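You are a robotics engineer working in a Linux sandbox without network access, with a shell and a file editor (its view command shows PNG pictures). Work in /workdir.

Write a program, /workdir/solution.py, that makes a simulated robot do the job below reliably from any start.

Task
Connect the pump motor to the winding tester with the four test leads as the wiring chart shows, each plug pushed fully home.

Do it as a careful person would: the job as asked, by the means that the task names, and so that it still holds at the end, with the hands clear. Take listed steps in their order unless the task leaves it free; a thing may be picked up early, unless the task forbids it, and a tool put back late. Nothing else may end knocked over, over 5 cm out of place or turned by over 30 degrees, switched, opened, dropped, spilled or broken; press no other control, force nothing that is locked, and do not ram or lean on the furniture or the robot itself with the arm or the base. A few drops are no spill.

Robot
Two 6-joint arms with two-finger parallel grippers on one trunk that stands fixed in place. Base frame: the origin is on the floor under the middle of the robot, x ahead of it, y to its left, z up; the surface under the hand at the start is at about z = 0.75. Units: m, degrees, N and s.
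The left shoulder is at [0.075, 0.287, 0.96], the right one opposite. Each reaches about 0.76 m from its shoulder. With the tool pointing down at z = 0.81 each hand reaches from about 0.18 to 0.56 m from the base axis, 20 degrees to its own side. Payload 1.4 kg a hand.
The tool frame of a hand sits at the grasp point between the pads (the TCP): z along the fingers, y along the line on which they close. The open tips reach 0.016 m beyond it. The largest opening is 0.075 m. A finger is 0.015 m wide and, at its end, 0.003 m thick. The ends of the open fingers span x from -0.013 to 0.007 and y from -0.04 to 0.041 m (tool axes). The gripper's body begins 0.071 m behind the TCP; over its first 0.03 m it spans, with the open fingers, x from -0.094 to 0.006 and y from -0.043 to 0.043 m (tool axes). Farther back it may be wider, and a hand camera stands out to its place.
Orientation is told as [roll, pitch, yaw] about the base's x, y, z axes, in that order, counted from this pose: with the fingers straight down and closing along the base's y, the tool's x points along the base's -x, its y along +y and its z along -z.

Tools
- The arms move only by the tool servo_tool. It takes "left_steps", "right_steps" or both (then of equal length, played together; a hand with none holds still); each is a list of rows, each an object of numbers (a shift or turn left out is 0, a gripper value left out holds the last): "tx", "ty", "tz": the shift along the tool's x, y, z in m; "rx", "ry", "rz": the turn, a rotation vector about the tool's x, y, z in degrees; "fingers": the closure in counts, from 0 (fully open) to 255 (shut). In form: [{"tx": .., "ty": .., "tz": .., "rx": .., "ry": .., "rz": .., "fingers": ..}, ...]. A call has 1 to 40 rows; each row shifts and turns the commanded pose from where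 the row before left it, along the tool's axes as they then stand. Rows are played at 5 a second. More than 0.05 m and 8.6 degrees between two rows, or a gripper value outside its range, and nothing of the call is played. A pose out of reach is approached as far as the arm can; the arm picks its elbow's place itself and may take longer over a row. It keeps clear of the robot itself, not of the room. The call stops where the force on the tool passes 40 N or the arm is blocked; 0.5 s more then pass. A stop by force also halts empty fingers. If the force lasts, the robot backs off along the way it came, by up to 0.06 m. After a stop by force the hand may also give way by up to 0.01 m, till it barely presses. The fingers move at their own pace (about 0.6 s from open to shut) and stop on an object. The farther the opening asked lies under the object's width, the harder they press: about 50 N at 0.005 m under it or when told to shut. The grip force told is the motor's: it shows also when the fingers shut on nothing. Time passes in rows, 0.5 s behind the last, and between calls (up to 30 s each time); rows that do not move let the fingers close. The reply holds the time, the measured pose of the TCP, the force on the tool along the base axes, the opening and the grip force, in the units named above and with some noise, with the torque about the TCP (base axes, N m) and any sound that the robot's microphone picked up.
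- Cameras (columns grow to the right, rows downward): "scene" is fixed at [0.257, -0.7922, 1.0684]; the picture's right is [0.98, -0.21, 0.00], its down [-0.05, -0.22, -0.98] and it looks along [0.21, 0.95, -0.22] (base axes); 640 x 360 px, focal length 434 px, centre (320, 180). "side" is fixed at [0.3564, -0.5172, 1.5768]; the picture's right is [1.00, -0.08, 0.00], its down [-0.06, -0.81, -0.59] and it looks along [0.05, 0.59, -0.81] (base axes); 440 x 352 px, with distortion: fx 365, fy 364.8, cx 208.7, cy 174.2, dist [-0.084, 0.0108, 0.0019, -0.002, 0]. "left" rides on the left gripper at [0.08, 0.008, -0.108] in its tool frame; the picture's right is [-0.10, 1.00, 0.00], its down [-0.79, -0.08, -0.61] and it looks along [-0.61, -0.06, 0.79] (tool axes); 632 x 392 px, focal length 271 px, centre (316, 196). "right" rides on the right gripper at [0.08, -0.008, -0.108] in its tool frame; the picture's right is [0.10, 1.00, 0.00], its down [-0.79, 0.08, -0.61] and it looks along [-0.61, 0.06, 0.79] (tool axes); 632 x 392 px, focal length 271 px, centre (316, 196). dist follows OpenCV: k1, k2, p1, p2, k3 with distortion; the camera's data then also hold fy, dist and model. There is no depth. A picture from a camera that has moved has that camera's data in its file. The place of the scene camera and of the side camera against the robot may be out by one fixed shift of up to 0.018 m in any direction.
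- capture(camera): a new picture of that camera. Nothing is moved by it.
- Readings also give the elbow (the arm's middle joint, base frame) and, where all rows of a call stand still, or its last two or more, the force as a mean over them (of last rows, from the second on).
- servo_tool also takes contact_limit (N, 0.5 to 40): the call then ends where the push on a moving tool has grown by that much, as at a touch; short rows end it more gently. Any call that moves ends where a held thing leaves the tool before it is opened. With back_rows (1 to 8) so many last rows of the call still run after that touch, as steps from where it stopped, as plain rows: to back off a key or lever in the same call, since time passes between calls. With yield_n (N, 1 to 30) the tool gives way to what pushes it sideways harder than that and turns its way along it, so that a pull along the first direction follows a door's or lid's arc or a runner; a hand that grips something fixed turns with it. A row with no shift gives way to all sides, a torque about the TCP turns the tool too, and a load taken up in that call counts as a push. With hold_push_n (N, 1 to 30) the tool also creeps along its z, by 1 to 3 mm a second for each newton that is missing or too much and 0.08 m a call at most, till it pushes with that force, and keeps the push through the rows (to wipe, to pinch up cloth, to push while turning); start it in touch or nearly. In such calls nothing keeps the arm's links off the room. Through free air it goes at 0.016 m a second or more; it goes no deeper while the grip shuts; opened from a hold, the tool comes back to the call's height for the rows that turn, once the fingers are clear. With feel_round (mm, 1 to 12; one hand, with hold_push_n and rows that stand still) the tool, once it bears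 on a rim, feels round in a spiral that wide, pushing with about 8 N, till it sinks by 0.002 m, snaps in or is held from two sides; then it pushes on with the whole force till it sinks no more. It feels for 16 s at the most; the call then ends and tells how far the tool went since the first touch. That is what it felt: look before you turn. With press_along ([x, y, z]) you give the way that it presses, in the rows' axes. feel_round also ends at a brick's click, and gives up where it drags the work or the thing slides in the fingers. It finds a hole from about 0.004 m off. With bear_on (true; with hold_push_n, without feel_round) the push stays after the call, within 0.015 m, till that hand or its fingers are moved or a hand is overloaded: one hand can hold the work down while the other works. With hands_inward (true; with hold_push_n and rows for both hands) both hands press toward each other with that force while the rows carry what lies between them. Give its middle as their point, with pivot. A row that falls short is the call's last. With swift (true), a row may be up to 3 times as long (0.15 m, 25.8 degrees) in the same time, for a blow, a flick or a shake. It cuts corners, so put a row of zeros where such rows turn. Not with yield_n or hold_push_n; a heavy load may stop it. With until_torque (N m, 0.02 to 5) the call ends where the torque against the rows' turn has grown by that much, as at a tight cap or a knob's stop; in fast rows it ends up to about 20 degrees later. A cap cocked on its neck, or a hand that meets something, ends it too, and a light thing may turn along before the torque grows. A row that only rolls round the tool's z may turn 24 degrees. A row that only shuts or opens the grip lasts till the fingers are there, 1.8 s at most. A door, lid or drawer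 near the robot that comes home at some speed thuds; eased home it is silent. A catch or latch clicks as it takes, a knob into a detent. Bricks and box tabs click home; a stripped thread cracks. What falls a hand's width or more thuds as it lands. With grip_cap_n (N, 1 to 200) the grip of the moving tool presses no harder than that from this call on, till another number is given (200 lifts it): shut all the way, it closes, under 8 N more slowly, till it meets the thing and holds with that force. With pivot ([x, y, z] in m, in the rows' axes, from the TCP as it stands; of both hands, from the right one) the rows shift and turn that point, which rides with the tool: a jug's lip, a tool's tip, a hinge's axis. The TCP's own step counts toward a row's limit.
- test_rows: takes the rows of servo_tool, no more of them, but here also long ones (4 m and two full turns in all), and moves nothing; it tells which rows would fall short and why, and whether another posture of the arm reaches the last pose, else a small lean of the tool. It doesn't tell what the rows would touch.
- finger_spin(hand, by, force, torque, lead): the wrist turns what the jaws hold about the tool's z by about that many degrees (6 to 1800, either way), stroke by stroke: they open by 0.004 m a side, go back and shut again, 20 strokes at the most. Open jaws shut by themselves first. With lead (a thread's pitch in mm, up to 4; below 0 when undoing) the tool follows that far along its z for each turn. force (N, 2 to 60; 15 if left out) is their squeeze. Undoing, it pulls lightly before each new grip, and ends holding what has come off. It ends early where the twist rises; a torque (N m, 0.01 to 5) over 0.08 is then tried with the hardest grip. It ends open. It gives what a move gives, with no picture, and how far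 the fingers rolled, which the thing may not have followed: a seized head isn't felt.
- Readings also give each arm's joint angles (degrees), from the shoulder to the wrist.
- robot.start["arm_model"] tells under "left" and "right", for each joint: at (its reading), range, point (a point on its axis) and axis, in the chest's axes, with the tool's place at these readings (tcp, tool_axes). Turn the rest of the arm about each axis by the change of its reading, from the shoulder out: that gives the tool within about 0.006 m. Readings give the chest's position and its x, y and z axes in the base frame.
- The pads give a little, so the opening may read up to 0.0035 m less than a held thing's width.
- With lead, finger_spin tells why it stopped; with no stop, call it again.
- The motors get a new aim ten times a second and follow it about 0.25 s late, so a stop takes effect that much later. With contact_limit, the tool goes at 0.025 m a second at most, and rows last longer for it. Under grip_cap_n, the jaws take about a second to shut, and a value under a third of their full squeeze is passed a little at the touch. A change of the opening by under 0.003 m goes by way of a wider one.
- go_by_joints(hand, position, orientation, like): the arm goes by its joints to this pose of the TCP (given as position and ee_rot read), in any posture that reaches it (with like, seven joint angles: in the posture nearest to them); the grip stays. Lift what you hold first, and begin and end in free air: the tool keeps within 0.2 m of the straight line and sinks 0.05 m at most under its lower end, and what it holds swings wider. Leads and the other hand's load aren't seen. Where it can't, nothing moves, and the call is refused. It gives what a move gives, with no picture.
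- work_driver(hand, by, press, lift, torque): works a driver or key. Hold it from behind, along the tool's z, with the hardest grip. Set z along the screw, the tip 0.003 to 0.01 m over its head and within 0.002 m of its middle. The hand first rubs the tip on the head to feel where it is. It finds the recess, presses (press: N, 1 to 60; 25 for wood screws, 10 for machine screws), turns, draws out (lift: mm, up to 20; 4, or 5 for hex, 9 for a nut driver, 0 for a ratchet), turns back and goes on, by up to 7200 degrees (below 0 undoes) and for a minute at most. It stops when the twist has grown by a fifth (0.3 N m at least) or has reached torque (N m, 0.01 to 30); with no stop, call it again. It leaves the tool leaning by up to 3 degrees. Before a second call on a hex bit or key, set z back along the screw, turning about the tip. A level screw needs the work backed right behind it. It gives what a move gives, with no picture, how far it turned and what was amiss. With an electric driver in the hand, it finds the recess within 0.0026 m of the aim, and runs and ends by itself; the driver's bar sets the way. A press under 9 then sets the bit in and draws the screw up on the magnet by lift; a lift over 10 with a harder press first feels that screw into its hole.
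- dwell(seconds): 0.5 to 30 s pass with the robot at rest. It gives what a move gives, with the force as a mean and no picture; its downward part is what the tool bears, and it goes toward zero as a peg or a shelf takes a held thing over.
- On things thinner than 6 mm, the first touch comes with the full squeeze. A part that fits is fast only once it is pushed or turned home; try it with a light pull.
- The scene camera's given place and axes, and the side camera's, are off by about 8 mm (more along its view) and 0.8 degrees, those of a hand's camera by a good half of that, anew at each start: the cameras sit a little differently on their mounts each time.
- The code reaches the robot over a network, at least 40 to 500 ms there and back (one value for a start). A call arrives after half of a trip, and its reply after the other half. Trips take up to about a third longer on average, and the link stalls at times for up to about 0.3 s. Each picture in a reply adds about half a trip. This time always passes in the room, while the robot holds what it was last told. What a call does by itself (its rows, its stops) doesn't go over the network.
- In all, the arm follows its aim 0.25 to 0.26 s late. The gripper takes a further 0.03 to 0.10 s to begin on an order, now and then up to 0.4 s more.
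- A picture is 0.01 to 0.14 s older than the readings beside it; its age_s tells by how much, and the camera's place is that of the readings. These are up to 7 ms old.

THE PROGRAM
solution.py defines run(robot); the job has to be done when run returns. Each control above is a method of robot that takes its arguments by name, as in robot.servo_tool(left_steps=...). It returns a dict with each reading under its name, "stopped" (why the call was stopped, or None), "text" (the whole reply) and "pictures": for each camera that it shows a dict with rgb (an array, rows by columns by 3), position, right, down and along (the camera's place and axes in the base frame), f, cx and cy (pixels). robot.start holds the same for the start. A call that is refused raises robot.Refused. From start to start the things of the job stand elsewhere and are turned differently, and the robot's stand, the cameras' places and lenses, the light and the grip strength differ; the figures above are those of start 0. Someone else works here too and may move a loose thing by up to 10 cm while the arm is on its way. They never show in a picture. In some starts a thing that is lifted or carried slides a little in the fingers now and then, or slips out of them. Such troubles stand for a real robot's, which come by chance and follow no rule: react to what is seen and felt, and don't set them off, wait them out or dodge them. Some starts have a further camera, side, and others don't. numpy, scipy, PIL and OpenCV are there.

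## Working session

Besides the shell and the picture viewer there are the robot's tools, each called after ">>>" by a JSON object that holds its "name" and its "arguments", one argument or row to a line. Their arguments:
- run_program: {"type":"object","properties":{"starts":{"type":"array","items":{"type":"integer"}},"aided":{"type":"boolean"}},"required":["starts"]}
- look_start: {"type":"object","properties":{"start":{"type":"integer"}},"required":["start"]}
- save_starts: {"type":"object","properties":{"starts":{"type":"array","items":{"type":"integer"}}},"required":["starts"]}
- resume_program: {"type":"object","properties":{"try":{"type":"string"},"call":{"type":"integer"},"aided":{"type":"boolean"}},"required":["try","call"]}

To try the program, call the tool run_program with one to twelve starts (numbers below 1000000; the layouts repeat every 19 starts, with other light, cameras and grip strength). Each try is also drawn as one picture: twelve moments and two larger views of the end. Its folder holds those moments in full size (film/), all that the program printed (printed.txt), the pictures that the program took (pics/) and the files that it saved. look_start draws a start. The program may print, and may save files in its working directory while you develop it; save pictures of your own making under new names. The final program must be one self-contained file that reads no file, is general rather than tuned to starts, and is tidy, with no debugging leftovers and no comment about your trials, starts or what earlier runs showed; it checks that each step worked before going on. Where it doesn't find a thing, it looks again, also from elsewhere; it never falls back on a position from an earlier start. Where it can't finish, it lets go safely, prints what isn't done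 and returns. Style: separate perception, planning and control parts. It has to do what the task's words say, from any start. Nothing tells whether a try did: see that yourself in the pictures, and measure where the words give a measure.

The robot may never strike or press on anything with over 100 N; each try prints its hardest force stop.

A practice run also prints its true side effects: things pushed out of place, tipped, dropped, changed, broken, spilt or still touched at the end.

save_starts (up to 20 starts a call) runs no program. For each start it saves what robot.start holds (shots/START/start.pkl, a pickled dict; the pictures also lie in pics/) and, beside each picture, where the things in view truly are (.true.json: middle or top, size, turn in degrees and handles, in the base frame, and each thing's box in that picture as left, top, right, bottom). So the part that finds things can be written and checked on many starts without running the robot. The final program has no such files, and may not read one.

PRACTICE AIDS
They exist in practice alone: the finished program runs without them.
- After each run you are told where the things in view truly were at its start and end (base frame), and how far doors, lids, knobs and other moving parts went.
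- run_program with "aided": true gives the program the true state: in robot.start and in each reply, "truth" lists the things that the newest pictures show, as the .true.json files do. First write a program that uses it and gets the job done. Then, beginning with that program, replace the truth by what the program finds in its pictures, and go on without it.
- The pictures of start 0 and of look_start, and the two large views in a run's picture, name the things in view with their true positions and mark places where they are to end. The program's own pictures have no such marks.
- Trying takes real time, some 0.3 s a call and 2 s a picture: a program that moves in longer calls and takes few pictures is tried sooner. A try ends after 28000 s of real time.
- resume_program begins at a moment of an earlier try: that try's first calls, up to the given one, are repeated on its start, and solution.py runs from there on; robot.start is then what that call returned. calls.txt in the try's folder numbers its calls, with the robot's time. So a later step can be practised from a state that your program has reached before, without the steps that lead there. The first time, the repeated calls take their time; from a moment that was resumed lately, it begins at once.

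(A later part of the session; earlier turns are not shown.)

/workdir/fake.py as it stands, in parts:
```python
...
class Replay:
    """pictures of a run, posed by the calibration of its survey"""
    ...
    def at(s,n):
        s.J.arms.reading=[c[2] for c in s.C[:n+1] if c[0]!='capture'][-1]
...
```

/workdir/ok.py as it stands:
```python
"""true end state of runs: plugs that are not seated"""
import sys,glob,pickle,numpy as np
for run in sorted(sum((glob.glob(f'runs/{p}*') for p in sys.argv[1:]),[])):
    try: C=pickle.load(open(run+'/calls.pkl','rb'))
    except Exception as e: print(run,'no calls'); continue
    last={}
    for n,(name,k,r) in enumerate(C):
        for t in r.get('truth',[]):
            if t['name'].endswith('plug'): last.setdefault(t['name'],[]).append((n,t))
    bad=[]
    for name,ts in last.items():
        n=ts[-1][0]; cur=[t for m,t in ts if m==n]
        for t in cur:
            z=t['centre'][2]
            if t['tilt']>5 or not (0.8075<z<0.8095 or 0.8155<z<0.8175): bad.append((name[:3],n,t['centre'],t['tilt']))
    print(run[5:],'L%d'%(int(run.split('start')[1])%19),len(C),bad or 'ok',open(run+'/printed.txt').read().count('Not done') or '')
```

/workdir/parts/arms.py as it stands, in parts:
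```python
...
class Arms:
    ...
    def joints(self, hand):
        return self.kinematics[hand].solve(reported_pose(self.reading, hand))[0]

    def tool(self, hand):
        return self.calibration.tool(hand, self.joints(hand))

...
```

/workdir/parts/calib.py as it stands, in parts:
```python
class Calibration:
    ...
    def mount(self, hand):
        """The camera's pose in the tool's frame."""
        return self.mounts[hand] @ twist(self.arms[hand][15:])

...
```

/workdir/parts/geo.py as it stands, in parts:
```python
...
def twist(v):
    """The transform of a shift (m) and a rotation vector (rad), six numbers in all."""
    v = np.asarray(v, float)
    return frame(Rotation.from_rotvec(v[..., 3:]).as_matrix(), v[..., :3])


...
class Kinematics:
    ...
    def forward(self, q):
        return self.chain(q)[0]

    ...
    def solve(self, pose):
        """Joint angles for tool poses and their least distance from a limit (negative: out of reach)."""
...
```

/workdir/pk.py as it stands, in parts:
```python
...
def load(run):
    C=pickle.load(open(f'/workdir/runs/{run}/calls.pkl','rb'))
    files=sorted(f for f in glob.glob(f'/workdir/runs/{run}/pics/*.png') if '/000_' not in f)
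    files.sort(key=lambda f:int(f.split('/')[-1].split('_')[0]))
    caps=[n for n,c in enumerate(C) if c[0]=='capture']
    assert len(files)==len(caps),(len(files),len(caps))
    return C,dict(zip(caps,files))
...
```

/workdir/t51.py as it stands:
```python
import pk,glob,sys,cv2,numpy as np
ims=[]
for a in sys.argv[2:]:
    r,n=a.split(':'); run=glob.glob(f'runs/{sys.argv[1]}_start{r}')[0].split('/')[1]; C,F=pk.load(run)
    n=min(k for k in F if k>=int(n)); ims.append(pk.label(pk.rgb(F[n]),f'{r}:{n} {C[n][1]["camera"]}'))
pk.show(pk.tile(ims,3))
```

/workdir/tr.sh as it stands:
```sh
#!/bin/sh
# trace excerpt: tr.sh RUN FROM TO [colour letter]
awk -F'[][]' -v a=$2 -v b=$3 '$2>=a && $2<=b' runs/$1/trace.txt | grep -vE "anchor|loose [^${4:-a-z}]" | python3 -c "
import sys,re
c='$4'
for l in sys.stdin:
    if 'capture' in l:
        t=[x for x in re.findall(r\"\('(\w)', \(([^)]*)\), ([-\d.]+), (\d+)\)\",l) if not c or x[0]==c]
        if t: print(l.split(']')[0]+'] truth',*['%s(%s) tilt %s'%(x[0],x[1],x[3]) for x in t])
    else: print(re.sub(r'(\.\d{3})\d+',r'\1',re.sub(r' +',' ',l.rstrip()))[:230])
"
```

```bash
cd /workdir; python3 ok.py 017; ./sm.sh $(ls runs | grep ^017); cat runs/017_*/printed.txt
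```

```text
017_start124 L10 489 ok 
017_start131 L17 740 ok 
017_start138 L5 639 ok 
017_start139 L6 352 ok 
017_start140 L7 494 ok 
017_start160 L8 494 ok 
== 017_start124 [488] END 1754.2178 86.159
[23] red-m L c0.4: 11 O 17! 23 HOME 
[58] red-t L c3.0: LOST66 <66:the hand was stopped on its way> 
[71] red-t L c4.6: <87:the plug has slid in the fingers> laid 
[96] red-t R c4.2: 11 x11 x11 x11 x11 x<168:the pin does not find its hole> laid 
[177] red-t R c1.0: 11 O 17 23! HOME 
[210] yellow-m L c2.5: 11 O 17! 23 HOME 
[244] yellow-t R c3.6 MOVE: laid 
[259] yellow-t R c1.0: 11 O 17! 23 HOME UNTANGLE(blue green right True) 
[294] green-t R c0.3: 
[304] blue-m L c9.9: laid <318:the plug sits badly in the fingers> laid 
[327] blue-t R c0.0: 11 x11 x11 O 17! 23 HOME 
[383] blue-m R c3.4: 11 O 17! 23 HOME 
[417] green-t R c1.7: 11 O 17 23! HOME 
[451] green-m R c0.0: 11 O 17! 23 HOME
== 017_start131 [739] END 3037.0557 298.6247
UNTANGLE(red yello left True) 
[23] yellow-m L c0.9: 
[34] red-t R c6.6: laid <49:the plug sits badly in the fingers> laid 
[58] red-m R c0.5: 11 O 17! 23 HOME 
[92] red-t R c4.0: 11 x11 x11 x11 x11 x<160:the pin does not find its hole> laid 
[171] red-t L c1.4: 11 O 17! 23 HOME 
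[203] yellow-m L c1.0: 11 O 17! 23 HOME 
[238] yellow-t L c5.1 MOVE: laid 
[254] yellow-t R c3.0: <257:the plug has been moved> 
[261] yellow-t R c5.0: <264:the plug has been moved> 
[283] FETCH yellow-t R c15.1: laid 
[300] yellow-t R c0.3: 11 O 17! 23 HOME 
[335] blue-t R c3.0: 11 O 17! 23 HOME FSTOP367 <367:the hand was stopped on its way> <368:the hand fell short> 
[372] blue-m R c0.5: 11 O 17! 23 HOME 
[407] green-t R c0.3: 11 O 17! 23 HOME 
[442] green-m R c0.0: SWEEP458 11 O 17! 23 HOME 
   [496] reseat <496:the plug is out of its socket> 
[516] FETCH yellow-m L c15.0: laid 
[532] yellow-m L c0.4: <535:the plug has been moved> 
[539] yellow-m L c2.4: <542:the plug has been moved> 
[561] yellow-m L c3.5: <564:the plug has been moved> 
[583] yellow-m L c7.0: <586:the plug has been moved> 
[605] FETCH yellow-m L c15.5: laid 
[623] yellow-m L c3.1: 11 x11 x11 x11 x11 x<692:the pin does not find its hole> laid 
[701] yellow-m L c1.3: 11 O 17! 23 HOME
== 017_start138 [638] END 2521.4268 154.1635
UNTANGLE(red yello left False) 
[23] yellow-m L c0.0: laid 
[41] red-m L c3.0: 11 O 17 23 [67]   servo ['left'] 3  t 107.1 [([0.5449, 0.2338, 0.8121], [-8.8, -0.2, 10.9], 0.0135)] stopped in row 3 (left hand): the arm was blocked; the comma28! HOME 
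[77] red-t L c3.0: 11 O 17! 23 HOME 
[112] yellow-m L c2.5: <131:the plug has slid in the fingers> laid 
[140] yellow-m L c2.5: 11 O 17! 23 HOME 
[174] yellow-t L c5.1 MOVE: laid 
[191] yellow-t L c0.0: 11 O 17! 23 HOME UNTANGLE(blue green right False) 
[226] green-t R c0.5: laid 
[244] blue-t R c0.0: 11 x11 O 17! 23 HOME 
[289] blue-m R c4.5 MOVE: laid 
[305] blue-m L c5.5: 11 O 17! 23 HOME 
[338] green-t R c2.0: <347:the grip is not on the plug> 
[352] green-t R c3.0: <367:the plug has slid in the fingers> laid 
[376] green-t R c3.0: 11 x11 x11 x11 x11 x<445:the pin does not find its hole> laid 
[454] green-t R c3.3 MOVE: laid 
[469] green-t R c4.0: 11 O 17! 23 HOME 
[503] green-m R c5.6 MOVE: laid 
[518] green-m L c3.6: <521:the plug has been moved> 
[525] green-m L c5.5: <528:the plug has been moved> 
[547] FETCH green-m L c15.1: laid 
[564] green-m L c4.7: 11 x11 x11 O 17 23 [607]   servo ['left'] 3  t 1008.9 [([0.548, 0.2735, 0.8127], [-14.5, 0.1, 13.3], 0.0118)] stopped in row 3 (left hand): the arm was blocked; the comm28! HOME 
   [628] reseat
== 017_start139 [351] END 1344.8901 74.1142
UNTANGLE(red yello left True) 
[23] yellow-m L c0.4: 
[34] red-t R c1.4: laid 11 O 17! 23 HOME 
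[73] red-m L c0.0: 11 O 17! 23 HOME 
[108] yellow-m L c1.0: SWEEP123 11 O 17 23! HOME 
[148] yellow-t L c8.1 MOVE: laid 
[165] yellow-t L c0.3: 11 O 17 23! HOME 
[199] blue-t R c0.0: 11 O 17! 23 HOME 
[234] blue-m R c0.0: 11 O 17! 23 HOME 
[268] green-t R c0.0: 11 x11 O 17! 23 HOME 
[312] green-m R c4.3: 11 O 17! 23 HOME
== 017_start140 [493] END 1684.355 99.2541
[23] green-t L c4.7 MOVE: laid 
[40] red-m L c0.9: 11 O 17! 23 HOME 
[75] red-t L c3.0: 11 O 17! 23 HOME 
[110] yellow-m L c0.0: 11 O 17! 23 HOME 
[142] yellow-t L c4.2: 11 O 17! 23 HOME 
[175] blue-t R c0.0: 11 O 17 23! HOME 
[209] blue-m R c4.5 MOVE: laid 
[224] blue-m L c0.3: 11 x11 x11 x11 x11 x<289:the pin does not find its hole> laid 
[298] blue-m L c1.0: 11 x11 x11 x11 O 17! 23 HOME 
[366] green-t R c1.0: 11 x<396:the plug has slid in the fingers> laid 
[405] green-t R c1.0: 11 O 17! 23 HOME 
[439] green-m R c7.2 MOVE: laid 
[454] green-m L c3.5: 11 O 17 23! HOME
== 017_start160 [493] END 1967.4627 171.0464
UNTANGLE(red yello left True) 
[23] yellow-m L c5.1: LOST32 <32:the hand was stopped on its way> UNTANGLE(red yello left True) 
[37] yellow-m L c8.9: 
[50] red-t R c1.5: laid 11 O 17! 23 HOME 
[97] red-m R c2.5: 11 O 17! 23 HOME 
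[129] yellow-m L c5.0: <132:the plug has been moved> 
[136] yellow-m L c7.0: SWEEP152 <162:the plug cannot be made out in the fingers> laid 
[171] yellow-m L c6.9 MOVE: laid 
[187] yellow-m L c4.0: 11 O 17! 23 HOME 
[222] yellow-t L c0.5: 11 O 17! 23 HOME UNTANGLE(blue green right True) 
[256] green-t R c0.0: 
[267] blue-m L c5.1: laid <281:the plug sits badly in the fingers> laid 
[290] blue-t L c0.0: 11 O 17! 23 HOME 
[324] blue-m R c2.7: 11 O 17! 23 HOME 
[357] green-t R c1.0: 11 O 17! 23 HOME 
[390] green-m R c6.0 MOVE: laid 
[407] green-m R c3.0: <410:the plug has been moved> 
[414] green-m R c5.0: <417:the plug has been moved> 
[436] FETCH green-m R c15.3: laid 
[454] green-m L c1.2: 11 O 17! 23 HOME
```

```bash
cd /workdir; ./tr.sh 017_start131 355 378; ./tr.sh 017_start131 470 500 y
```

```text
[355] servo ['right'] 2 t 581.8 [([0.545, -0.175, 0.859], [-1.7, 0.1, 3.5], 0.013)]
[355] dipped [-0.171 0.177 -3.669]
[356] servo ['right'] 5 t 583.5 [([0.542, -0.175, 0.849], [1.7, 0.0, 8.4], 0.013)]
[356] pushed 11 False [-3.257 0.670 -9.239] [0.566 0.968 0.498] [1.72, 0.52, 8.8]
[357] truth b(0.317, -0.176, 0.756) tilt 90 b(0.559, -0.18, 0.821) tilt 0
[358] locate 0.013 tip [-0.224 0.068 -7.892] dir [ 0.031 0.006 -0.999] seen [0.996 0.997 0.304 1. ] moved [-0.221 0.062 0.036 -1.783 0.110 0.099 ]
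[358] CAUGHT [-0.224 0.068 -7.892]
[359] servo ['right'] 3 t 586.1 [([0.537, -0.172, 0.840], [3.5, -0.2, 13.4], 0.013)] ['heard: snap']
[359] pushed 17 True [-4.315 2.552 -8.818] [0.498 1.429 0.502] [4.47, 0.62, 13.28]
[360] servo ['right'] 3 t 587.4 [([0.534, -0.171, 0.832], [1.1, -0.3, 25.2], 0.013)]
[360] pushed 23 False [-3.390 1.206 -8.217] [0.136 0.797 0.224] [1.24, -0.05, 24.59]
[361] servo ['right'] 8 t 589.7 [([0.545, -0.175, 0.849], [-2.4, 1.0, 0.4], 0.013)]
[361] eased [ 0.197 0.817 -0.026 ] [-2.74, 0.01, 0.61]
[362] servo ['right'] 1 {'grip_cap_n': 200} t 590.8 [([0.545, -0.174, 0.850], [2.8, 1.3, -1.8], 0.023)]
[363] servo ['right'] 3 t 592.1 [([0.509, -0.173, 0.853], [2.9, 1.1, -1.7], 0.023)]
[364] servo ['right'] 4 t 593.5 [([0.471, -0.171, 0.891], [2.8, 0.8, 0.3], 0.023)]
[365] truth b(0.317, -0.176, 0.756) tilt 90 b(0.559, -0.18, 0.816) tilt 1 r(0.559, -0.14, 0.816) tilt 1 y(0.559, -0.22, 0.816) tilt 1
[365] seat ('blue', 'tester') [-0.306 -0.26 -0.581] [-0.011 -0.009 -0.999] 1.0 0.960
[365] HOME ('blue', 'tester')
[366] servo ['right'] 10 t 596.8 [([0.305, -0.334, 0.996], [-2.0, 0.6, -1.3], 0.023)]
[367] servo ['left'] 20 t 600.2 [([0.462, 0.191, 0.913], [-0.8, 1.3, 0.3], 0.001)] stopped in row 14 (left hand): the force on the tool passed its limit at 47 N (the readings are from ['heard: pop', 'stops so far: 1, the hardest a
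[367] SETBACK the hand was stopped on its way
[368] servo ['left'] 9 t 602.7 [([0.311, 0.335, 0.974], [1.4, 0.2, 0.8], 0.001)] ['stops so far: 1, the hardest at 47 N']
[368] SETBACK the hand fell short
[369] servo ['left'] 2 t 603.8 [([0.285, 0.347, 0.992], [-0.7, 0.0, 0.3], 0.001)] ['stops so far: 1, the hardest at 47 N']
[370] servo ['left', 'right'] 7 t 605.9 [([0.321, 0.141, 0.964], [0.8, -0.9, 0.4], 0.074), ([0.329, -0.112, 0.970], [-2.2, -0.3, -0.7], 0.074)] ['stops so far: 1, the hardest at 47 N']
[371] truth y(0.547, 0.116, 0.805) tilt 90 y(0.559, -0.22, 0.816) tilt 1
[372] loose blue [ 0.297 -0.177 0.756] 133.280 1.591
[372] loose blue [ 0.605 -0.258 0.756] 133.439 1.143
[372] loose blue [ 0.603 -0.206 0.756] 171.405 1.05
[372] loose yellow [ 0.606 -0.308 0.757] 134.018 1.179
[372] loose green [ 0.439 -0.079 0.756] 72.637 1.588
[372] loose green [ 0.372 -0.078 0.756] 81.390 1.572
[372] STEP 0.549 ('blue', 'motor') right [ 0.297 -0.177 0.756] 133.280 [33. 0. 0.] False
[373] servo ['left'] 6 t 610.4 [([0.287, 0.343, 0.993], [-0.9, -0.2, -2.4], 0.074)] ['stops so far: 1, the hardest at 47 N']
[374] servo ['right'] 8 t 612.7 [([0.329, -0.183, 0.798], [-1.9, 0.0, 0.1], 0.030)] ['stops so far: 1, the hardest at 47 N']
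[375] hover [-4.801 3.478 0.345] 1.090
[376] servo ['right'] 1 t 613.9 [([0.322, -0.183, 0.782], [0.3, 1.0, 1.0], 0.030)] ['stops so far: 1, the hardest at 47 N']
[377] servo ['right'] 1 t 614.8 [([0.322, -0.182, 0.782], [0.8, -0.9, -0.4], 0.030)] ['stops so far: 1, the hardest at 47 N']
[378] servo ['right'] 5 {'contact_limit': 14} t 616.4 [([0.323, -0.182, 0.763], [1.5, -3.2, 7.0], 0.030)] ['stops so far: 1, the hardest at 47 N']
[378] touch [ 0.041 0.186 -0.792]
[470] servo ['right'] 2 t 756.8 [([0.535, 0.133, 0.858], [-0.5, 0.4, 3.7], 0.013)] ['stops so far: 1, the hardest at 47 N']
[470] dipped [ 0.939 -1.612 -0.995 ]
[471] servo ['right'] 5 t 758.4 [([0.530, 0.135, 0.846], [1.6, 1.5, 6.8], 0.013)] ['stops so far: 1, the hardest at 47 N']
[471] pushed 11 False [ -5.552 1.187 -12. ] [0.024 1.388 0.946] [2.33, 1.98, 7.62]
[473] locate 0.013 tip [ 0.292 -0.193 -8.810] dir [-0.007 0.001 -1. ] seen [0.965 0.990 0.310 0.905] moved [-0.048 -1.663 -0.232 5.317 1.256 0.360]
[473] CAUGHT [ 0.292 -0.193 -8.810]
[474] servo ['right'] 3 t 761.1 [([0.527, 0.136, 0.836], [1.8, 0.0, 17.3], 0.013)] ['heard: snap', 'stops so far: 1, the hardest at 47 N']
[474] pushed 17 True [-2.97 0.957 -9.570] [0.119 0.697 0.638] [1.91, 1.16, 16.61]
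[475] servo ['right'] 3 t 762.4 [([0.523, 0.135, 0.824], [1.3, 1.6, 25.2], 0.013)] ['stops so far: 1, the hardest at 47 N']
[475] pushed 23 False [ -3.891 -1.286 -11.291] [-0.713 0.334 0.534] [0.83, 1.07, 26.22]
[476] servo ['right'] 6 t 764.3 [([0.535, 0.133, 0.846], [0.7, 3.0, 1.9], 0.013)] ['stops so far: 1, the hardest at 47 N']
[476] eased [ 0.160 -1.903 0.256] [-1.4, -0.88, 0.78]
[477] servo ['right'] 1 {'grip_cap_n': 200} t 765.7 [([0.535, 0.133, 0.845], [2.1, 1.0, 0.0], 0.023)] ['stops so far: 1, the hardest at 47 N']
[478] servo ['right'] 4 t 767.2 [([0.499, 0.135, 0.846], [3.9, 5.1, -1.1], 0.023)] ['stops so far: 1, the hardest at 47 N']
[479] servo ['right'] 4 t 768.7 [([0.458, 0.137, 0.886], [1.7, 1.8, -2.2], 0.023)] ['stops so far: 1, the hardest at 47 N']
[480] seat ('green', 'motor') [-0.010 -0.605 -0.439] [ 0.013 -0.018 -0.999] 1.0 0.916
[480] HOME ('green', 'motor')
[481] servo ['left'] 9 t 772.1 [([0.287, 0.345, 0.995], [0.6, 0.7, 0.3], 0.001)] ['stops so far: 1, the hardest at 47 N']
[482] servo ['right'] 17 t 776.9 [([0.304, -0.335, 0.995], [0.3, -0.1, 1.0], 0.023)] ['stops so far: 1, the hardest at 47 N']
[483] servo ['left'] 10 t 780.0 [([0.471, 0.161, 0.844], [-1.0, 0.0, 0.7], 0.001)] ['stops so far: 1, the hardest at 47 N']
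[484] seat ('yellow', 'motor') [0.491 1.405 4.823] [ 0.015 0.057 -0.998] 1.0 0.142
[484] seat ('blue', 'motor') [ 0.624 -0.286 0.139] [ 0.024 0.017 -0.999] 1.0 0.976
[484] seat ('green', 'motor') [ 0.497 -0.334 -0.704] [ 0.018 -0.014 -0.999] 1.0 0.931
[484] seat ('red', 'motor') [-0.069 -0.403 -0.945] [-0.013 -0.005 -0.999] 1.0 0.952
[485] servo ['left'] 15 t 785.1 [([0.483, 0.057, 0.846], [0.5, -0.8, 0.3], 0.001)] ['stops so far: 1, the hardest at 47 N']
[486] seat ('yellow', 'motor') [ 0.018 -0.283 4.432] [-0.011 -0.018 -0.999] 0.940 0.301
[487] servo ['left'] 18 t 790.6 [([0.479, 0.134, 0.841], [-2.0, 2.1, -0.2], 0.001)] ['stops so far: 1, the hardest at 47 N']
[488] seat ('yellow', 'motor') [0. 0. 0.] [ 0. 0. -1.] 0.826 0.003
[489] servo ['left'] 12 t 794.5 [([0.286, 0.346, 0.994], [1.7, 0.7, 1.0], 0.001)] ['stops so far: 1, the hardest at 47 N']
[490] servo ['right'] 9 t 797.6 [([0.484, -0.121, 0.866], [-2.1, -1.3, 0.7], 0.001)] ['stops so far: 1, the hardest at 47 N']
[491] seat ('yellow', 'tester') [ 0.125 -0.542 -0.052] [ 0.007 -0.037 -0.999] 0.860 0.995
[491] seat ('blue', 'tester') [-0.127 0.019 -0.887 ] [-0.007 0.009 -0.999] 0.943 0.998
[491] seat ('green', 'tester') [ 0.140 0.203 -0.467] [ 0.002 0.010 -0.999] 1.0 0.937
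[491] seat ('red', 'tester') [-0.195 0.635 0.478] [-0.005 0.009 -0.999] 0.652 0.980
[492] servo ['right'] 9 t 801.0 [([0.311, -0.336, 1.000], [-0.1, 0.4, -1.3], 0.001)] ['stops so far: 1, the hardest at 47 N']
[493] servo ['left'] 11 t 804.7 [([0.484, 0.035, 0.869], [-1.8, 2.0, 1.2], 0.029)] ['stops so far: 1, the hardest at 47 N']
[494] servo ['right'] 18 t 809.3 [([0.439, -0.083, 0.862], [-0.5, -0.3, 0.1], 0.001)] ['stops so far: 1, the hardest at 47 N']
[496] reseat [0.190 0.199 8.297] [-0.006 0.013 -0.999] [1. 0.016 0.914 0.403 ]
[496] SETBACK the plug is out of its socket
[497] servo ['right'] 18 t 814.7 [([0.308, -0.331, 0.993], [1.5, -0.4, -0.3], 0.001)] ['stops so far: 1, the hardest at 47 N']
[498] servo ['left'] 11 t 817.6 [([0.285, 0.344, 0.992], [0.8, 0.9, -1.2], 0.029)] ['stops so far: 1, the hardest at 47 N']
[499] servo ['left', 'right'] 7 t 819.7 [([0.318, 0.137, 0.965], [-1.3, -0.7, 0.0], 0.074), ([0.331, -0.111, 0.971], [-2.4, -0.9, -1.0], 0.074)] ['stops so far: 1, the hardest at 47 N']
```

```bash
cd /workdir; ls runs/017_start131 | grep -v ^ov; ls runs/017_start131/film; cat runs/017_start131/calls.txt | sed -n '364,372p'
```

```text
calls.pkl
calls.txt
film
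film.png
pics
printed.txt
solution.py
trace.txt
00_0s.png
01_38s.png
02_95s.png
03_135s.png
04_198s.png
05_311s.png
06_433s.png
07_670s.png
08_785s.png
09_924s.png
10_1176s.png
11_1307s.png
364 593.5 s servo_tool
365 593.7 s capture
366 596.8 s servo_tool
367 600.2 s servo_tool
368 602.7 s servo_tool
369 603.8 s servo_tool
370 605.9 s servo_tool
371 606.1 s capture
372 606.4 s capture
```

```bash
cd /workdir; ./tr.sh 017_start131 340 349; python3 t51.py 017 131:349 131:365 131:371 131:372 131:333 131:334; cat pk.py
```

```text
[340] servo ['right'] 6 {'contact_limit': 14} t 556.4 [([0.356, -0.214, 0.775], [0.5, -1.0, -0.8], 0.030)] stopped in row 6 (right hand): the force on the tool changed by as much as was asked; the commanded
[341] servo ['right'] 2 {'contact_limit': 14} t 557.7 [([0.355, -0.212, 0.776], [0.0, -1.0, 0.1], 0.030)] stopped in row 2 (right hand): the force on the tool changed by as much as was asked; the commanded
[341] touch [-0.185 1.212 0.54 ]
[342] servo ['right'] 1 t 558.8 [([0.354, -0.213, 0.775], [-0.6, -0.6, 0.2], 0.013)]
[343] servo ['right'] 4 t 560.3 [([0.355, -0.213, 0.820], [1.5, -0.4, -2.7], 0.013)]
[344] servo ['right'] 23 t 566.6 [([0.491, -0.174, 0.892], [-2.1, -1.3, 0.0], 0.013)]
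[345] servo ['left'] 23 t 572.8 [([0.435, -0.059, 0.841], [-0.8, 1.9, 0.4], 0.001)]
[346] servo ['right'] 3 t 574.0 [([0.543, -0.174, 0.886], [-2.0, 0.0, 0.9], 0.013)]
[347] truth b(0.317, -0.177, 0.756) tilt 90 b(0.558, -0.178, 0.853) tilt 2
[348] truth b(0.317, -0.177, 0.756) tilt 90
[348] locate 0.013 tip [ 0.804 1.880 22.975] dir [ 0.027 -0.005 -0.999] seen [0.994 0.998 0.317 0.975 ] moved [ 0.026 -1.159 0.853 2.919 2.394 1.565 ]
[348] hold [ 0.026 -1.159 0.853] 0.975 False
[349] servo ['right'] 1 t 576.5 [([0.542, -0.175, 0.868], [-1.4, -1.2, 1.1], 0.013)]
import pickle,glob,re,numpy as np,cv2,json
def load(run):
    C=pickle.load(open(f'/workdir/runs/{run}/calls.pkl','rb'))
    files=sorted(f for f in glob.glob(f'/workdir/runs/{run}/pics/*.png') if '/000_' not in f)
    files.sort(key=lambda f:int(f.split('/')[-1].split('_')[0]))
    caps=[n for n,c in enumerate(C) if c[0]=='capture']
    assert len(files)==len(caps),(len(files),len(caps))
    return C,dict(zip(caps,files))
def rgb(f): return cv2.imread(f)[...,::-1]
def tile(ims,c):
    ims=list(ims)
    while len(ims)%c: ims.append(np.zeros_like(ims[0]))
    return np.vstack([np.hstack(ims[i:i+c]) for i in range(0,len(ims),c)])
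def label(im,t):
    im=np.ascontiguousarray(np.clip(im,0,255).astype(np.uint8)); cv2.putText(im,t,(3,14),0,0.5,(0,0,0),3); cv2.putText(im,t,(3,14),0,0.5,(255,255,0),1); return im
def show(im,name='a'): cv2.imwrite(f'/workdir/viz/{name}.png',np.clip(im[...,::-1] if im.ndim==3 else im,0,255).astype(np.uint8))
```

View /workdir/viz/a.png

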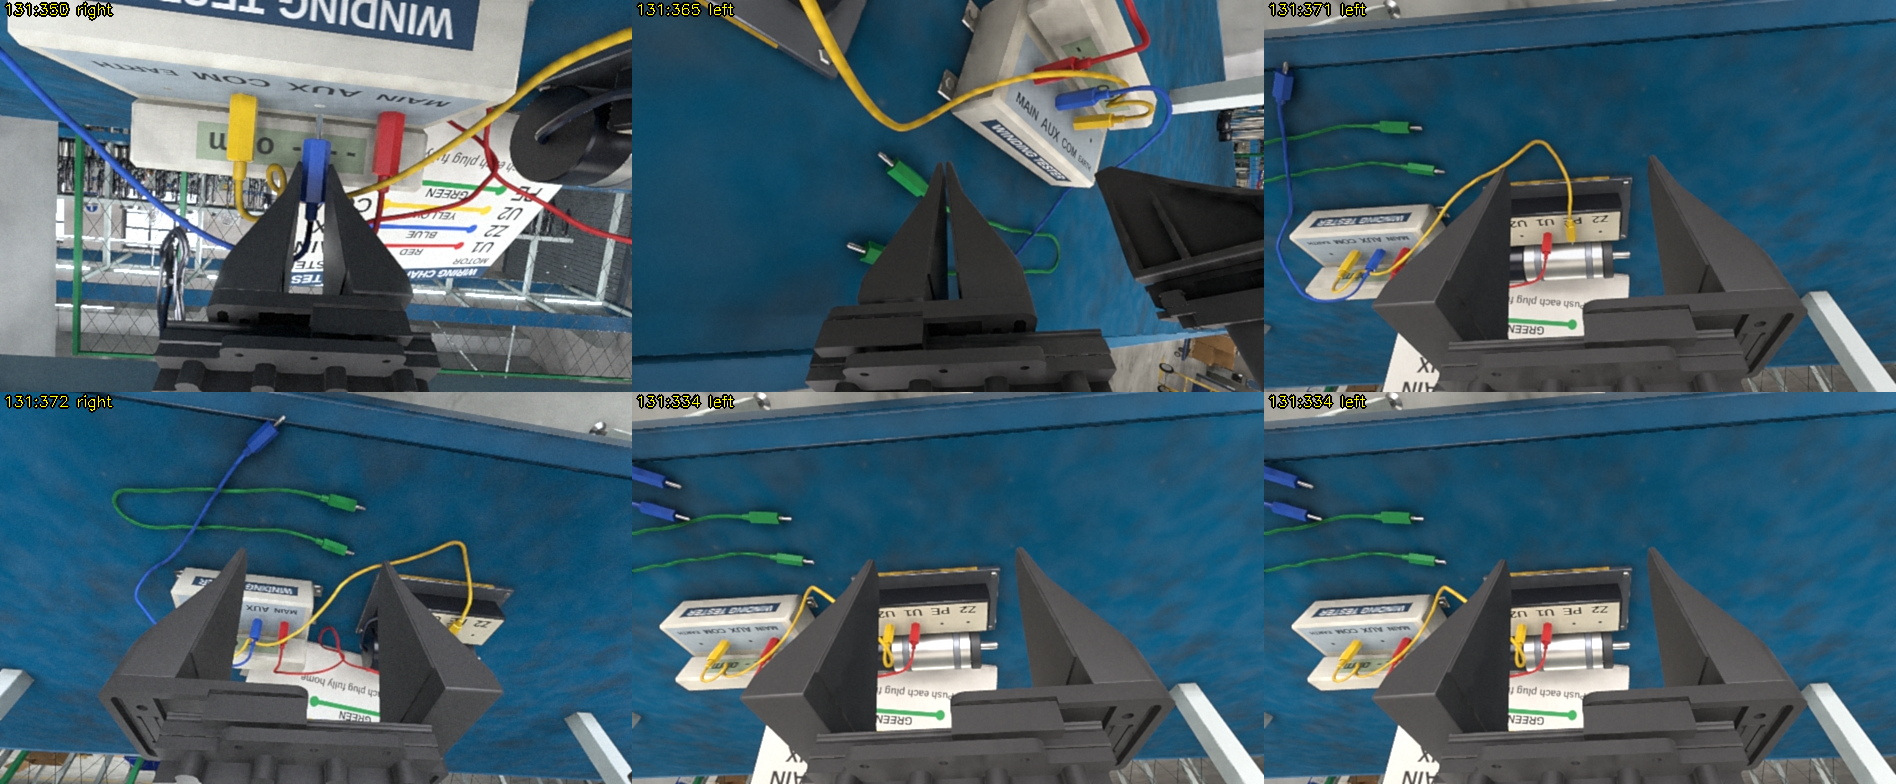

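```bash
cd /workdir; cat fake.py; cat t60.py; cat parts/geo.py | sed -n 1,175p
```

```text
import os; os.environ['OMP_NUM_THREADS']='1'; os.environ['OPENBLAS_NUM_THREADS']='1'
import pickle,sys,numpy as np,time,json,glob
from solution import *
def setup(run='007_start0'):
    C=pickle.load(open(f'runs/{run}/calls.pkl','rb')); st=C[0][2]
    class R: start=st
    J=Job(R)
    line=[l for l in open(f'runs/{run}/trace.txt') if 'survey' in l][0]
    d=eval('['+line.split('survey ')[1].split("} [")[0].rstrip().rstrip('}').replace('} {','},{').replace('array','np.array')+'}]')
    J.calibration.places,J.calibration.arms=d
    return J


import pk,re
class Replay:
    """pictures of a run, posed by the calibration of its survey"""
    def __init__(s,run):
        s.run=run; s.J=setup(run); s.C,s.F=pk.load(run); s.L=open(f'runs/{run}/trace.txt').read().split('\n')
        P=s.J.calibration.places
        my=np.round(P['motor'][1]/0.05)*0.05; mx=np.round((P['motor'][0]-0.002)/0.05)*0.05+0.002
        s.true={'motor':np.array([mx,my,0.7978]),'tester':np.array([mx+0.0072,my-0.3,0.804])}
    def at(s,n):
        s.J.arms.reading=[c[2] for c in s.C[:n+1] if c[0]!='capture'][-1]
    def shot(s,n):
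        s.at(n); hand=s.C[n][1]['camera']; data=dict(s.C[n][2]['pictures'][hand]); data['rgb']=pk.rgb(s.F[n])
        class R:
            def capture(self,camera): return {'pictures':{hand:data}}
        s.J.arms.robot=R(); return s.J.arms.look(hand)
    def events(s):
        end=hand=None
        for l in s.L:
            m=re.match(r'\[(\d+)\] (\w+)',l)
            if not m: continue
            if m[2]=='STEP': end=eval(re.search(r"\('.*?'\)",l)[0]); hand='left' if ' left ' in l else 'right'
            yield int(m[1]),m[2],hand,end,l
    def truth(s,n,end):
        sock=s.true[end[1]]+[0,SOCKET_Y[SOCKETS[end[1]].index(WIRING[end[0]][end[1]])],0]
        T=[t for t in s.C[n][2].get('truth',[]) if t['name']==end[0]+' test plug']
        if not T: return None
        t=min(T,key=lambda t:np.linalg.norm(np.array(t['centre'])-sock)); return np.array(t['centre'])-sock,t['tilt'],t['yaw']


if __name__=='__main__':
    J=setup(); cal,room=J.calibration,J.room
    for h in HANDS:
        for p in J.SURVEY+J.WIDER_SURVEY+J.LOOKOUTS+[J.REST]:
            q,m=cal.joints(h,mirrored(h,*p)); print(h,p,q.round(),m.round(),np.round(room.clearances(h,q,0.075,(cal.joints(OTHER[h],mirrored(OTHER[h],*p))[0],0.075)),3))
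    for my in (0.15,0.2,0.25):
        cal.places['motor'][1]=my; cal.places['tester'][1]=my-0.3; room.plugged=set()
        for end in ENDS:
            for h in HANDS:
                t=time.time(); k,tw=plan_insertion(room,h,USUAL_HOLD,end); o=''
                if np.isfinite(k):
                    s=room.socket(*end); home=upright(USUAL_HOLD,s,tw); q=cal.joints(h,shifted(home,PIN*Z))[0]; w=OTHER[h]
                    v=plan_view(room,w,s,tw+110*SIDE[w],(q,HELD_GAP))
                    if v is not None:
                        e=(v@cal.mount(w))[:3,3]-s-0.015*Z; qw=cal.joints(w,v)[0]
                        r=room.route(w,cal.joints(w,mirrored(w,*J.REST))[0],qw,SHUT_GAP,(cal.joints(h,standoff(home))[0],HELD_GAP))
                        o=(np.linalg.norm(e).round(2),wrap(azimuth(e)-tw).round(),(90-angle_between(e,Z)).round(),v[:3,3].round(2),np.round(room.clearances(w,qw,SHUT_GAP,(q,HELD_GAP)),3),r and len(r))
                    else: o='NO VIEW'
                print(my,end,h,np.round(k,2),tw.round(),*o,round(time.time()-t,2))
            room.plugged.add(end)
"""3D strands from the lookouts at/after a call"""
from fake import *
COL={'red':(255,60,60),'yellow':(255,220,0),'green':(0,220,80),'blue':(90,130,255)}
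def plot(S,extra=()):
    top=np.full((300,640,3),30,np.uint8); front=np.full((130,640,3),50,np.uint8)
    for c,s in S.items():
        for x,y,z,r in s:
            u=int(320-y*800); cv2.circle(top,(u,int((0.62-x)*800)),max(int(r*500),0),COL[c],-1); cv2.circle(front,(u,int((0.905-z)*800)),max(int(r*500),0),COL[c],-1)
    for x,y,z in extra:
        u=int(320-y*800); cv2.circle(top,(u,int((0.62-x)*800)),6,(255,255,255),1); cv2.circle(front,(u,int((0.905-z)*800)),6,(255,255,255),1)
    return np.vstack([top,front])
def views(R,n,count): return [R.shot(k) for k in sorted(R.F) if k>=n][:count]
if __name__=='__main__':
  ims=[]
  for a in sys.argv[2:]:
    p,r,n=a.split(':'); R=Replay(f'{p}_start{r}'); P=views(R,int(n),int(sys.argv[1]))
    t=time.time(); S={c:find_strands(P,c) for c in COL}; print(a,len(P),time.time()-t,[len(s) for s in S.values()])
    ims+=[np.vstack([pk.label(cv2.resize(P[-1].rgb,(640,392)),a),plot(S)])]
  pk.show(pk.tile(ims,3))
import base64
import itertools
import zlib
from collections import Counter, namedtuple

import cv2
import numpy as np
from scipy import ndimage
from scipy.optimize import least_squares
from scipy.spatial import cKDTree
from scipy.spatial.transform import Rotation

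# ======================================================================================
# Geometry
# ======================================================================================

X, Y, Z = np.eye(3)
HANDS = ("left", "right")
SIDE = {"left": 1, "right": -1}
OTHER = {"left": "right", "right": "left"}


def unit(v):
    v = np.asarray(v, float)
    return v / (np.linalg.norm(v, axis=-1, keepdims=True) + 1e-15)


def turn(axis, degrees):
    """Rotation matrices about an axis; both arguments broadcast."""
    vec = np.asarray(axis, float) * np.radians(np.asarray(degrees, float))[..., None]
    return Rotation.from_rotvec(vec.reshape(-1, 3)).as_matrix().reshape(vec.shape + (3,))


def frame(rot, pos):
    """Homogeneous transforms from rotations and positions; both broadcast."""
    rot, pos = np.asarray(rot, float), np.asarray(pos, float)
    out = np.zeros(np.broadcast_shapes(rot.shape[:-2], pos.shape[:-1]) + (4, 4))
    out[..., :3, :3], out[..., :3, 3], out[..., 3, 3] = rot, pos, 1.0
    return out


def twist(v):
    """The transform of a shift (m) and a rotation vector (rad), six numbers in all."""
    v = np.asarray(v, float)
    return frame(Rotation.from_rotvec(v[..., 3:]).as_matrix(), v[..., :3])


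def untwist(pose):
    return np.concatenate([pose[..., :3, 3], Rotation.from_matrix(pose[..., :3, :3]).as_rotvec()], -1)


def inverse(pose):
    rot = np.swapaxes(pose[..., :3, :3], -1, -2)
    return frame(rot, -np.einsum("...ij,...j->...i", rot, pose[..., :3, 3]))


def apply(pose, points):
    return np.asarray(points, float) @ np.swapaxes(pose[..., :3, :3], -1, -2) + (
        pose[:3, 3] if pose.ndim == 2 else pose[..., None, :3, 3])


def shifted(pose, shift):
    return frame(pose[..., :3, :3], pose[..., :3, 3] + shift)


def heading(degrees):
    a = np.radians(degrees)
    return np.stack([np.cos(a), np.sin(a), np.zeros_like(a)], -1)


def azimuth(v):
    return np.degrees(np.arctan2(v[..., 1], v[..., 0]))


def wrap(degrees):
    return (degrees + 180.0) % 360.0 - 180.0


def angle_between(a, b):
    return np.degrees(np.arccos(np.clip(np.sum(unit(a) * unit(b), -1), -1, 1)))


def hand_rotation(toward, tilt, lean=0.0):
    """Fingers down with the camera on the side `toward` (an azimuth), then the fingers
    tilted that way by `tilt` and leant sideways about that direction by `lean`."""
    return turn(Z, toward) @ turn(X, lean) @ turn(Y, -np.asarray(tilt, float)) @ np.diag([1.0, -1, -1])


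def box_corners(low, high):
    return np.array(list(itertools.product(*zip(low, high))))


def robust_fit(misses, start, steps, rounds=6):
    """Gauss-Newton on `misses(x)`, which gives the misses and a weight for each."""
    x = np.array(start, float)
    for _ in range(rounds):
        miss, weight = misses(x)
        slopes = np.array([misses(x + steps * e)[0] - miss for e in np.eye(len(x))])
        x -= steps * np.linalg.solve(slopes * weight @ slopes.T + 1e-12 * np.eye(len(x)), slopes @ (weight * miss))
    return x


def straight_line(start, goal, step, max_turn=8.0):
    """Evenly spaced poses after `start` up to `goal`."""
    spin = Rotation.from_matrix(start[:3, :3].T @ goal[:3, :3]).as_rotvec()
    shift = goal[:3, 3] - start[:3, 3]
    count = int(np.ceil(max(np.linalg.norm(shift) / step, np.degrees(np.linalg.norm(spin)) / max_turn, 1)))
    share = np.arange(1, count + 1)[:, None] / count
    return frame(start[:3, :3] @ Rotation.from_rotvec(share * spin).as_matrix(), start[:3, 3] + share * shift)


class Kinematics:
    """Forward and closed-form inverse kinematics of one arm; joint angles in degrees."""

    JOINTS = [0, 1, 3, 4, 5, 6]
    STRAIGHT_UP = np.array([0.0, 0, 0, 0, 90, 0])

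    def __init__(self, model, chest, side):
        self.side = side
        self.at = np.array(model["at"])[self.JOINTS]
        self.low, self.high = np.array(model["range"])[self.JOINTS].T
        self.points = np.array(model["point"])[self.JOINTS] + chest
        self.axes = unit(np.array(model["axis"])[self.JOINTS])
        self.tool = frame(Rotation.from_matrix(np.array(model["tool_axes"]).T).as_matrix(),
                          np.array(model["tcp"]) + chest)
        tool, p, _ = self.chain(self.STRAIGHT_UP)
        self.shoulder = np.array([p[0, 0], p[0, 1], p[1, 2]])
        self.shoulder_offset = p[1, 0] - p[0, 0]
        self.upper = p[2, 2] - p[1, 2]
        self.fore = np.linalg.norm(p[3] - p[2])
        self.fore_angle = np.arctan2(p[2, 0] - p[3, 0], p[3, 2] - p[2, 2])
        self.wrist = p[4, 2] - p[3, 2]
        self.wrist_in_tool = np.array([p[5, 0] - tool[0, 3], 0.0, p[4, 2] - tool[2, 3]])

    def chain(self, q):
        """The tool's pose, a point on each joint's axis and these axes."""
        q = np.asarray(q, float)
        pose, points, axes = np.eye(4), [], []
        for i, (point, axis) in enumerate(zip(self.points, self.axes)):
            rot = turn(axis, q[..., i] - self.at[i])
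            pose = pose @ frame(rot, point - rot @ point)
            points.append(pose[..., :3, :3] @ point + pose[..., :3, 3])
            axes.append(pose[..., :3, :3] @ axis)
        return pose @ self.tool, np.stack(points, -2), np.stack(axes, -2)

    def forward(self, q):
        return self.chain(q)[0]

    def levers(self, q):
        """The lever of the hand's weight about each joint."""
        tool, points, axes = self.chain(q)
        return np.sum(axes * np.cross(apply(tool, [[-0.04, 0.0, -0.10]]) - points, -Z), -1)

    def solve(self, pose):
        """Joint angles for tool poses and their least distance from a limit (negative: out of reach)."""
        d = pose[..., :3, :3] @ self.wrist_in_tool + pose[..., :3, 3] - self.shoulder
        yaw = azimuth(d)
        rot = turn(Z, -yaw) @ pose[..., :3, :3]
        sideways = np.degrees(np.arcsin(np.clip(rot[..., 1, 2], -1, 1)))
        pitch = np.arctan2(rot[..., 0, 2], rot[..., 2, 2])
        rest = turn(X, sideways) @ turn(Y, -np.degrees(pitch)) @ rot
        roll = np.degrees(np.arctan2(rest[..., 1, 0], rest[..., 0, 0]))
        out = np.hypot(d[..., 0], d[..., 1]) - self.shoulder_offset - self.wrist * np.sin(pitch)
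        up = d[..., 2] - self.wrist * np.cos(pitch)
        cosine = (out ** 2 + up ** 2 - self.upper ** 2 - self.fore ** 2) / (2 * self.upper * self.fore)
        bend = np.arccos(np.clip(cosine, -1, 1))
        lift = np.arctan2(out, up) - np.arctan2(self.fore * np.sin(bend), self.upper + self.fore * np.cos(bend))
        elbow = bend + self.fore_angle
        q = np.stack([-self.side * yaw, np.degrees(lift), np.degrees(elbow), wrap(np.degrees(pitch - lift - elbow)),
                      90.0 + self.side * sideways, -self.side * roll], -1)
        margin = np.minimum(self.margin(q), np.degrees(bend) - 15.0)
        return q, np.where(np.abs(cosine) <= 1, margin, -90.0)

    def margin(self, q):
        return np.minimum(q - self.low, self.high - q).min(-1)
```

```bash
cd /workdir; cat > t65.py <<'E'
"""path of hand and camera in a call"""
from fake import *
def path(R,n,hand):
    R.at(n-1); q=R.J.arms.joints(hand); K=R.J.arms.kinematics[hand]; T=K.forward(q); out=[q]
    for row in R.C[n][1][hand+'_steps']:
        T=T@twist([row.get(k,0) for k in ('tx','ty','tz')]+[np.radians(row.get(k,0)) for k in ('rx','ry','rz')]); out.append(K.solve(T)[0])
    return np.array(out)
if __name__=='__main__':
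    R=Replay(sys.argv[1]); hand=sys.argv[2]
    for n in map(int,sys.argv[3:]):
        print(n)
        for i,q in enumerate(path(R,n,hand)):
            T=R.J.calibration.tool(hand,q); print(i,'tcp',T[:3,3].round(3),'cam',(T@R.J.calibration.mount(hand))[:3,3].round(3),'z',T[:3,2].round(2),'x',T[:3,0].round(2))
E
python3 t65.py 017_start131 left 345 367; grep -n "^\[367\]" runs/017_start131/trace.txt | cut -c1-300; python3 -c "
import pickle
C=pickle.load(open('/workdir/runs/017_start131/calls.pkl','rb')); print(C[367][2]['text'])"
```

```text
345
0 tcp [0.29  0.335 0.997] cam [0.211 0.341 1.101] z [ 0.01  0.02 -1.  ] x [-1.   -0.01 -0.01]
1 tcp [0.306 0.328 0.987] cam [0.225 0.342 1.089] z [ 0.04  0.04 -1.  ] x [-0.99  0.13 -0.04]
2 tcp [0.321 0.32  0.978] cam [0.24  0.341 1.077] z [ 0.08  0.06 -0.99] x [-0.96  0.26 -0.06]
3 tcp [0.337 0.309 0.969] cam [0.256 0.338 1.066] z [ 0.12  0.08 -0.99] x [-0.92  0.38 -0.08]
4 tcp [0.352 0.296 0.96 ] cam [0.272 0.333 1.056] z [ 0.16  0.09 -0.98] x [-0.86  0.5  -0.1 ]
5 tcp [0.366 0.282 0.952] cam [0.289 0.326 1.047] z [ 0.2   0.09 -0.97] x [-0.79  0.61 -0.11]
6 tcp [0.379 0.266 0.944] cam [0.305 0.316 1.038] z [ 0.25  0.09 -0.96] x [-0.7   0.71 -0.11]
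7 tcp [0.391 0.247 0.937] cam [0.32  0.305 1.03 ] z [ 0.29  0.09 -0.95] x [-0.6   0.79 -0.11]
8 tcp [0.401 0.228 0.931] cam [0.335 0.29  1.023] z [ 0.33  0.08 -0.94] x [-0.49  0.86 -0.1 ]
9 tcp [0.41  0.206 0.925] cam [0.348 0.274 1.017] z [ 0.37  0.06 -0.93] x [-0.38  0.92 -0.09]
10 tcp [0.417 0.184 0.919] cam [0.36  0.256 1.012] z [ 0.41  0.05 -0.91] x [-0.26  0.96 -0.07]
11 tcp [0.422 0.16  0.915] cam [0.37  0.236 1.007] z [ 0.45  0.02 -0.89] x [-0.15  0.99 -0.05]
12 tcp [0.424 0.135 0.91 ] cam [0.378 0.214 1.003] z [ 0.49 -0.01 -0.87] x [-0.03  1.   -0.02]
13 tcp [0.425 0.11  0.906] cam [0.384 0.19  1.   ] z [ 0.52 -0.04 -0.85] x [0.08 1.   0.01]
14 tcp [0.423 0.084 0.903] cam [0.387 0.166 0.997] z [ 0.55 -0.07 -0.83] x [0.19 0.98 0.05]
15 tcp [0.418 0.058 0.9  ] cam [0.387 0.141 0.995] z [ 0.58 -0.11 -0.81] x [0.3  0.95 0.09]
16 tcp [0.411 0.032 0.898] cam [0.385 0.115 0.994] z [ 0.6  -0.15 -0.78] x [0.39 0.91 0.13]
17 tcp [0.402 0.007 0.896] cam [0.379 0.09  0.993] z [ 0.62 -0.19 -0.76] x [0.48 0.86 0.17]
18 tcp [ 0.39  -0.018  0.894] cam [0.371 0.064 0.992] z [ 0.64 -0.24 -0.73] x [0.55 0.8  0.22]
19 tcp [ 0.376 -0.043  0.893] cam [0.36  0.039 0.992] z [ 0.65 -0.28 -0.71] x [0.62 0.74 0.27]
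20 tcp [ 0.359 -0.066  0.892] cam [0.346 0.015 0.993] z [ 0.66 -0.33 -0.68] x [0.67 0.67 0.32]
21 tcp [ 0.379 -0.068  0.876] cam [0.366 0.013 0.977] z [ 0.66 -0.33 -0.68] x [0.67 0.67 0.32]
22 tcp [ 0.399 -0.068  0.859] cam [0.386 0.013 0.96 ] z [ 0.66 -0.33 -0.68] x [0.67 0.67 0.32]
23 tcp [ 0.419 -0.066  0.842] cam [0.406 0.015 0.943] z [ 0.66 -0.33 -0.68] x [0.67 0.67 0.32]
367
0 tcp [ 0.421 -0.068  0.843] cam [0.406 0.013 0.944] z [ 0.66 -0.33 -0.68] x [0.66 0.68 0.32]
1 tcp [ 0.435 -0.043  0.847] cam [0.418 0.039 0.946] z [ 0.65 -0.28 -0.71] x [0.61 0.74 0.26]
2 tcp [ 0.446 -0.017  0.851] cam [0.427 0.066 0.948] z [ 0.64 -0.24 -0.73] x [0.55 0.81 0.21]
3 tcp [0.456 0.009 0.855] cam [0.433 0.093 0.952] z [ 0.62 -0.2  -0.76] x [0.47 0.87 0.16]
4 tcp [0.463 0.036 0.86 ] cam [0.436 0.12  0.955] z [ 0.6  -0.16 -0.79] x [0.39 0.91 0.11]
5 tcp [0.467 0.063 0.865] cam [0.436 0.147 0.959] z [ 0.57 -0.12 -0.81] x [0.3  0.95 0.07]
6 tcp [0.468 0.09  0.871] cam [0.433 0.174 0.964] z [ 0.55 -0.08 -0.83] x [0.19 0.98 0.03]
7 tcp [0.467 0.117 0.877] cam [0.427 0.199 0.969] z [ 0.52 -0.05 -0.86] x [ 0.08  1.   -0.01]
8 tcp [0.464 0.143 0.883] cam [0.418 0.223 0.975] z [ 0.48 -0.02 -0.88] x [-0.03  1.   -0.04]
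9 tcp [0.458 0.168 0.891] cam [0.407 0.246 0.982] z [ 0.45  0.   -0.9 ] x [-0.15  0.99 -0.07]
10 tcp [0.45  0.193 0.898] cam [0.394 0.267 0.989] z [ 0.41  0.02 -0.91] x [-0.26  0.96 -0.09]
11 tcp [0.44  0.215 0.906] cam [0.379 0.285 0.997] z [ 0.37  0.04 -0.93] x [-0.38  0.92 -0.11]
12 tcp [0.428 0.237 0.915] cam [0.362 0.302 1.006] z [ 0.33  0.06 -0.94] x [-0.49  0.86 -0.12]
13 tcp [0.414 0.256 0.924] cam [0.344 0.316 1.016] z [ 0.29  0.07 -0.96] x [-0.6   0.79 -0.12]
14 tcp [0.399 0.274 0.934] cam [0.325 0.327 1.027] z [ 0.24  0.07 -0.97] x [-0.7   0.71 -0.12]
15 tcp [0.383 0.29  0.944] cam [0.306 0.337 1.038] z [ 0.2   0.07 -0.98] x [-0.78  0.61 -0.12]
16 tcp [0.365 0.304 0.954] cam [0.286 0.343 1.05 ] z [ 0.16  0.07 -0.99] x [-0.86  0.5  -0.1 ]
17 tcp [0.347 0.316 0.965] cam [0.266 0.347 1.062] z [ 0.12  0.06 -0.99] x [-0.92  0.39 -0.09]
18 tcp [0.328 0.326 0.977] cam [0.247 0.349 1.076] z [ 0.08  0.05 -1.  ] x [-0.96  0.26 -0.06]
19 tcp [0.308 0.333 0.988] cam [0.228 0.348 1.09 ] z [ 0.04  0.03 -1.  ] x [-0.99  0.13 -0.04]
20 tcp [0.289 0.338 1.   ] cam [0.211 0.346 1.104] z [ 0.    0.01 -1.  ] x [-1.  0. -0.]
724:[367]   servo ['left'] 20  t 600.2 [([0.4624, 0.1911, 0.9139], [-0.8, 1.3, 0.3], 0.0014)] stopped in row 14 (left hand): the force on the tool passed its limit at 47 N (the readings are from ['heard: pop', 'stops so far: 1, the hardest at 47 N']
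725:[367] SETBACK the hand was stopped on its way
clock: 600.2
left_position: [0.4624, 0.1911, 0.9139]
left_ee_rot: [16.5, -23.0, -63.8]
left_wrist_force: [-0.8, 1.3, 0.3]
left_moment: [-0.03, -0.02, 0.06]
left_finger_gap: 0.0014
left_finger_force: 0.0
left_joint angles: [17.4, 15.6, 0.0, 104.6, 32.1, 85.8, -41.9]
left_elbow: [0.147, 0.273, 1.214]
right_position: [0.3052, -0.3351, 0.9968]
right_ee_rot: [0.3, -5.1, 2.4]
right_wrist_force: [-0.2, 0.4, -0.5]
right_moment: [-0.07, -0.02, 0.02]
right_finger_gap: 0.0238
right_finger_force: 0.2
right_joint angles: [-7.2, -0.4, 0.0, 100.4, 74.9, 88.8, -9.6]
right_elbow: [0.0779, -0.3021, 1.2241]
left joints allow a turn about the tool's z of: [70.0, -170.0]
chest position: [-0.0, 0.0002, 0.9599]
chest axes: [[1.0, -0.0002, 0.0002], [0.0002, 1.0, -0.0002], [-0.0002, 0.0002, 1.0]]
heard: pop
stops so far: 1, the hardest at 47 N
stopped in row 14 (left hand): the force on the tool passed its limit at 47 N (the readings are from after the stop); the commanded pose is now the measured one
```

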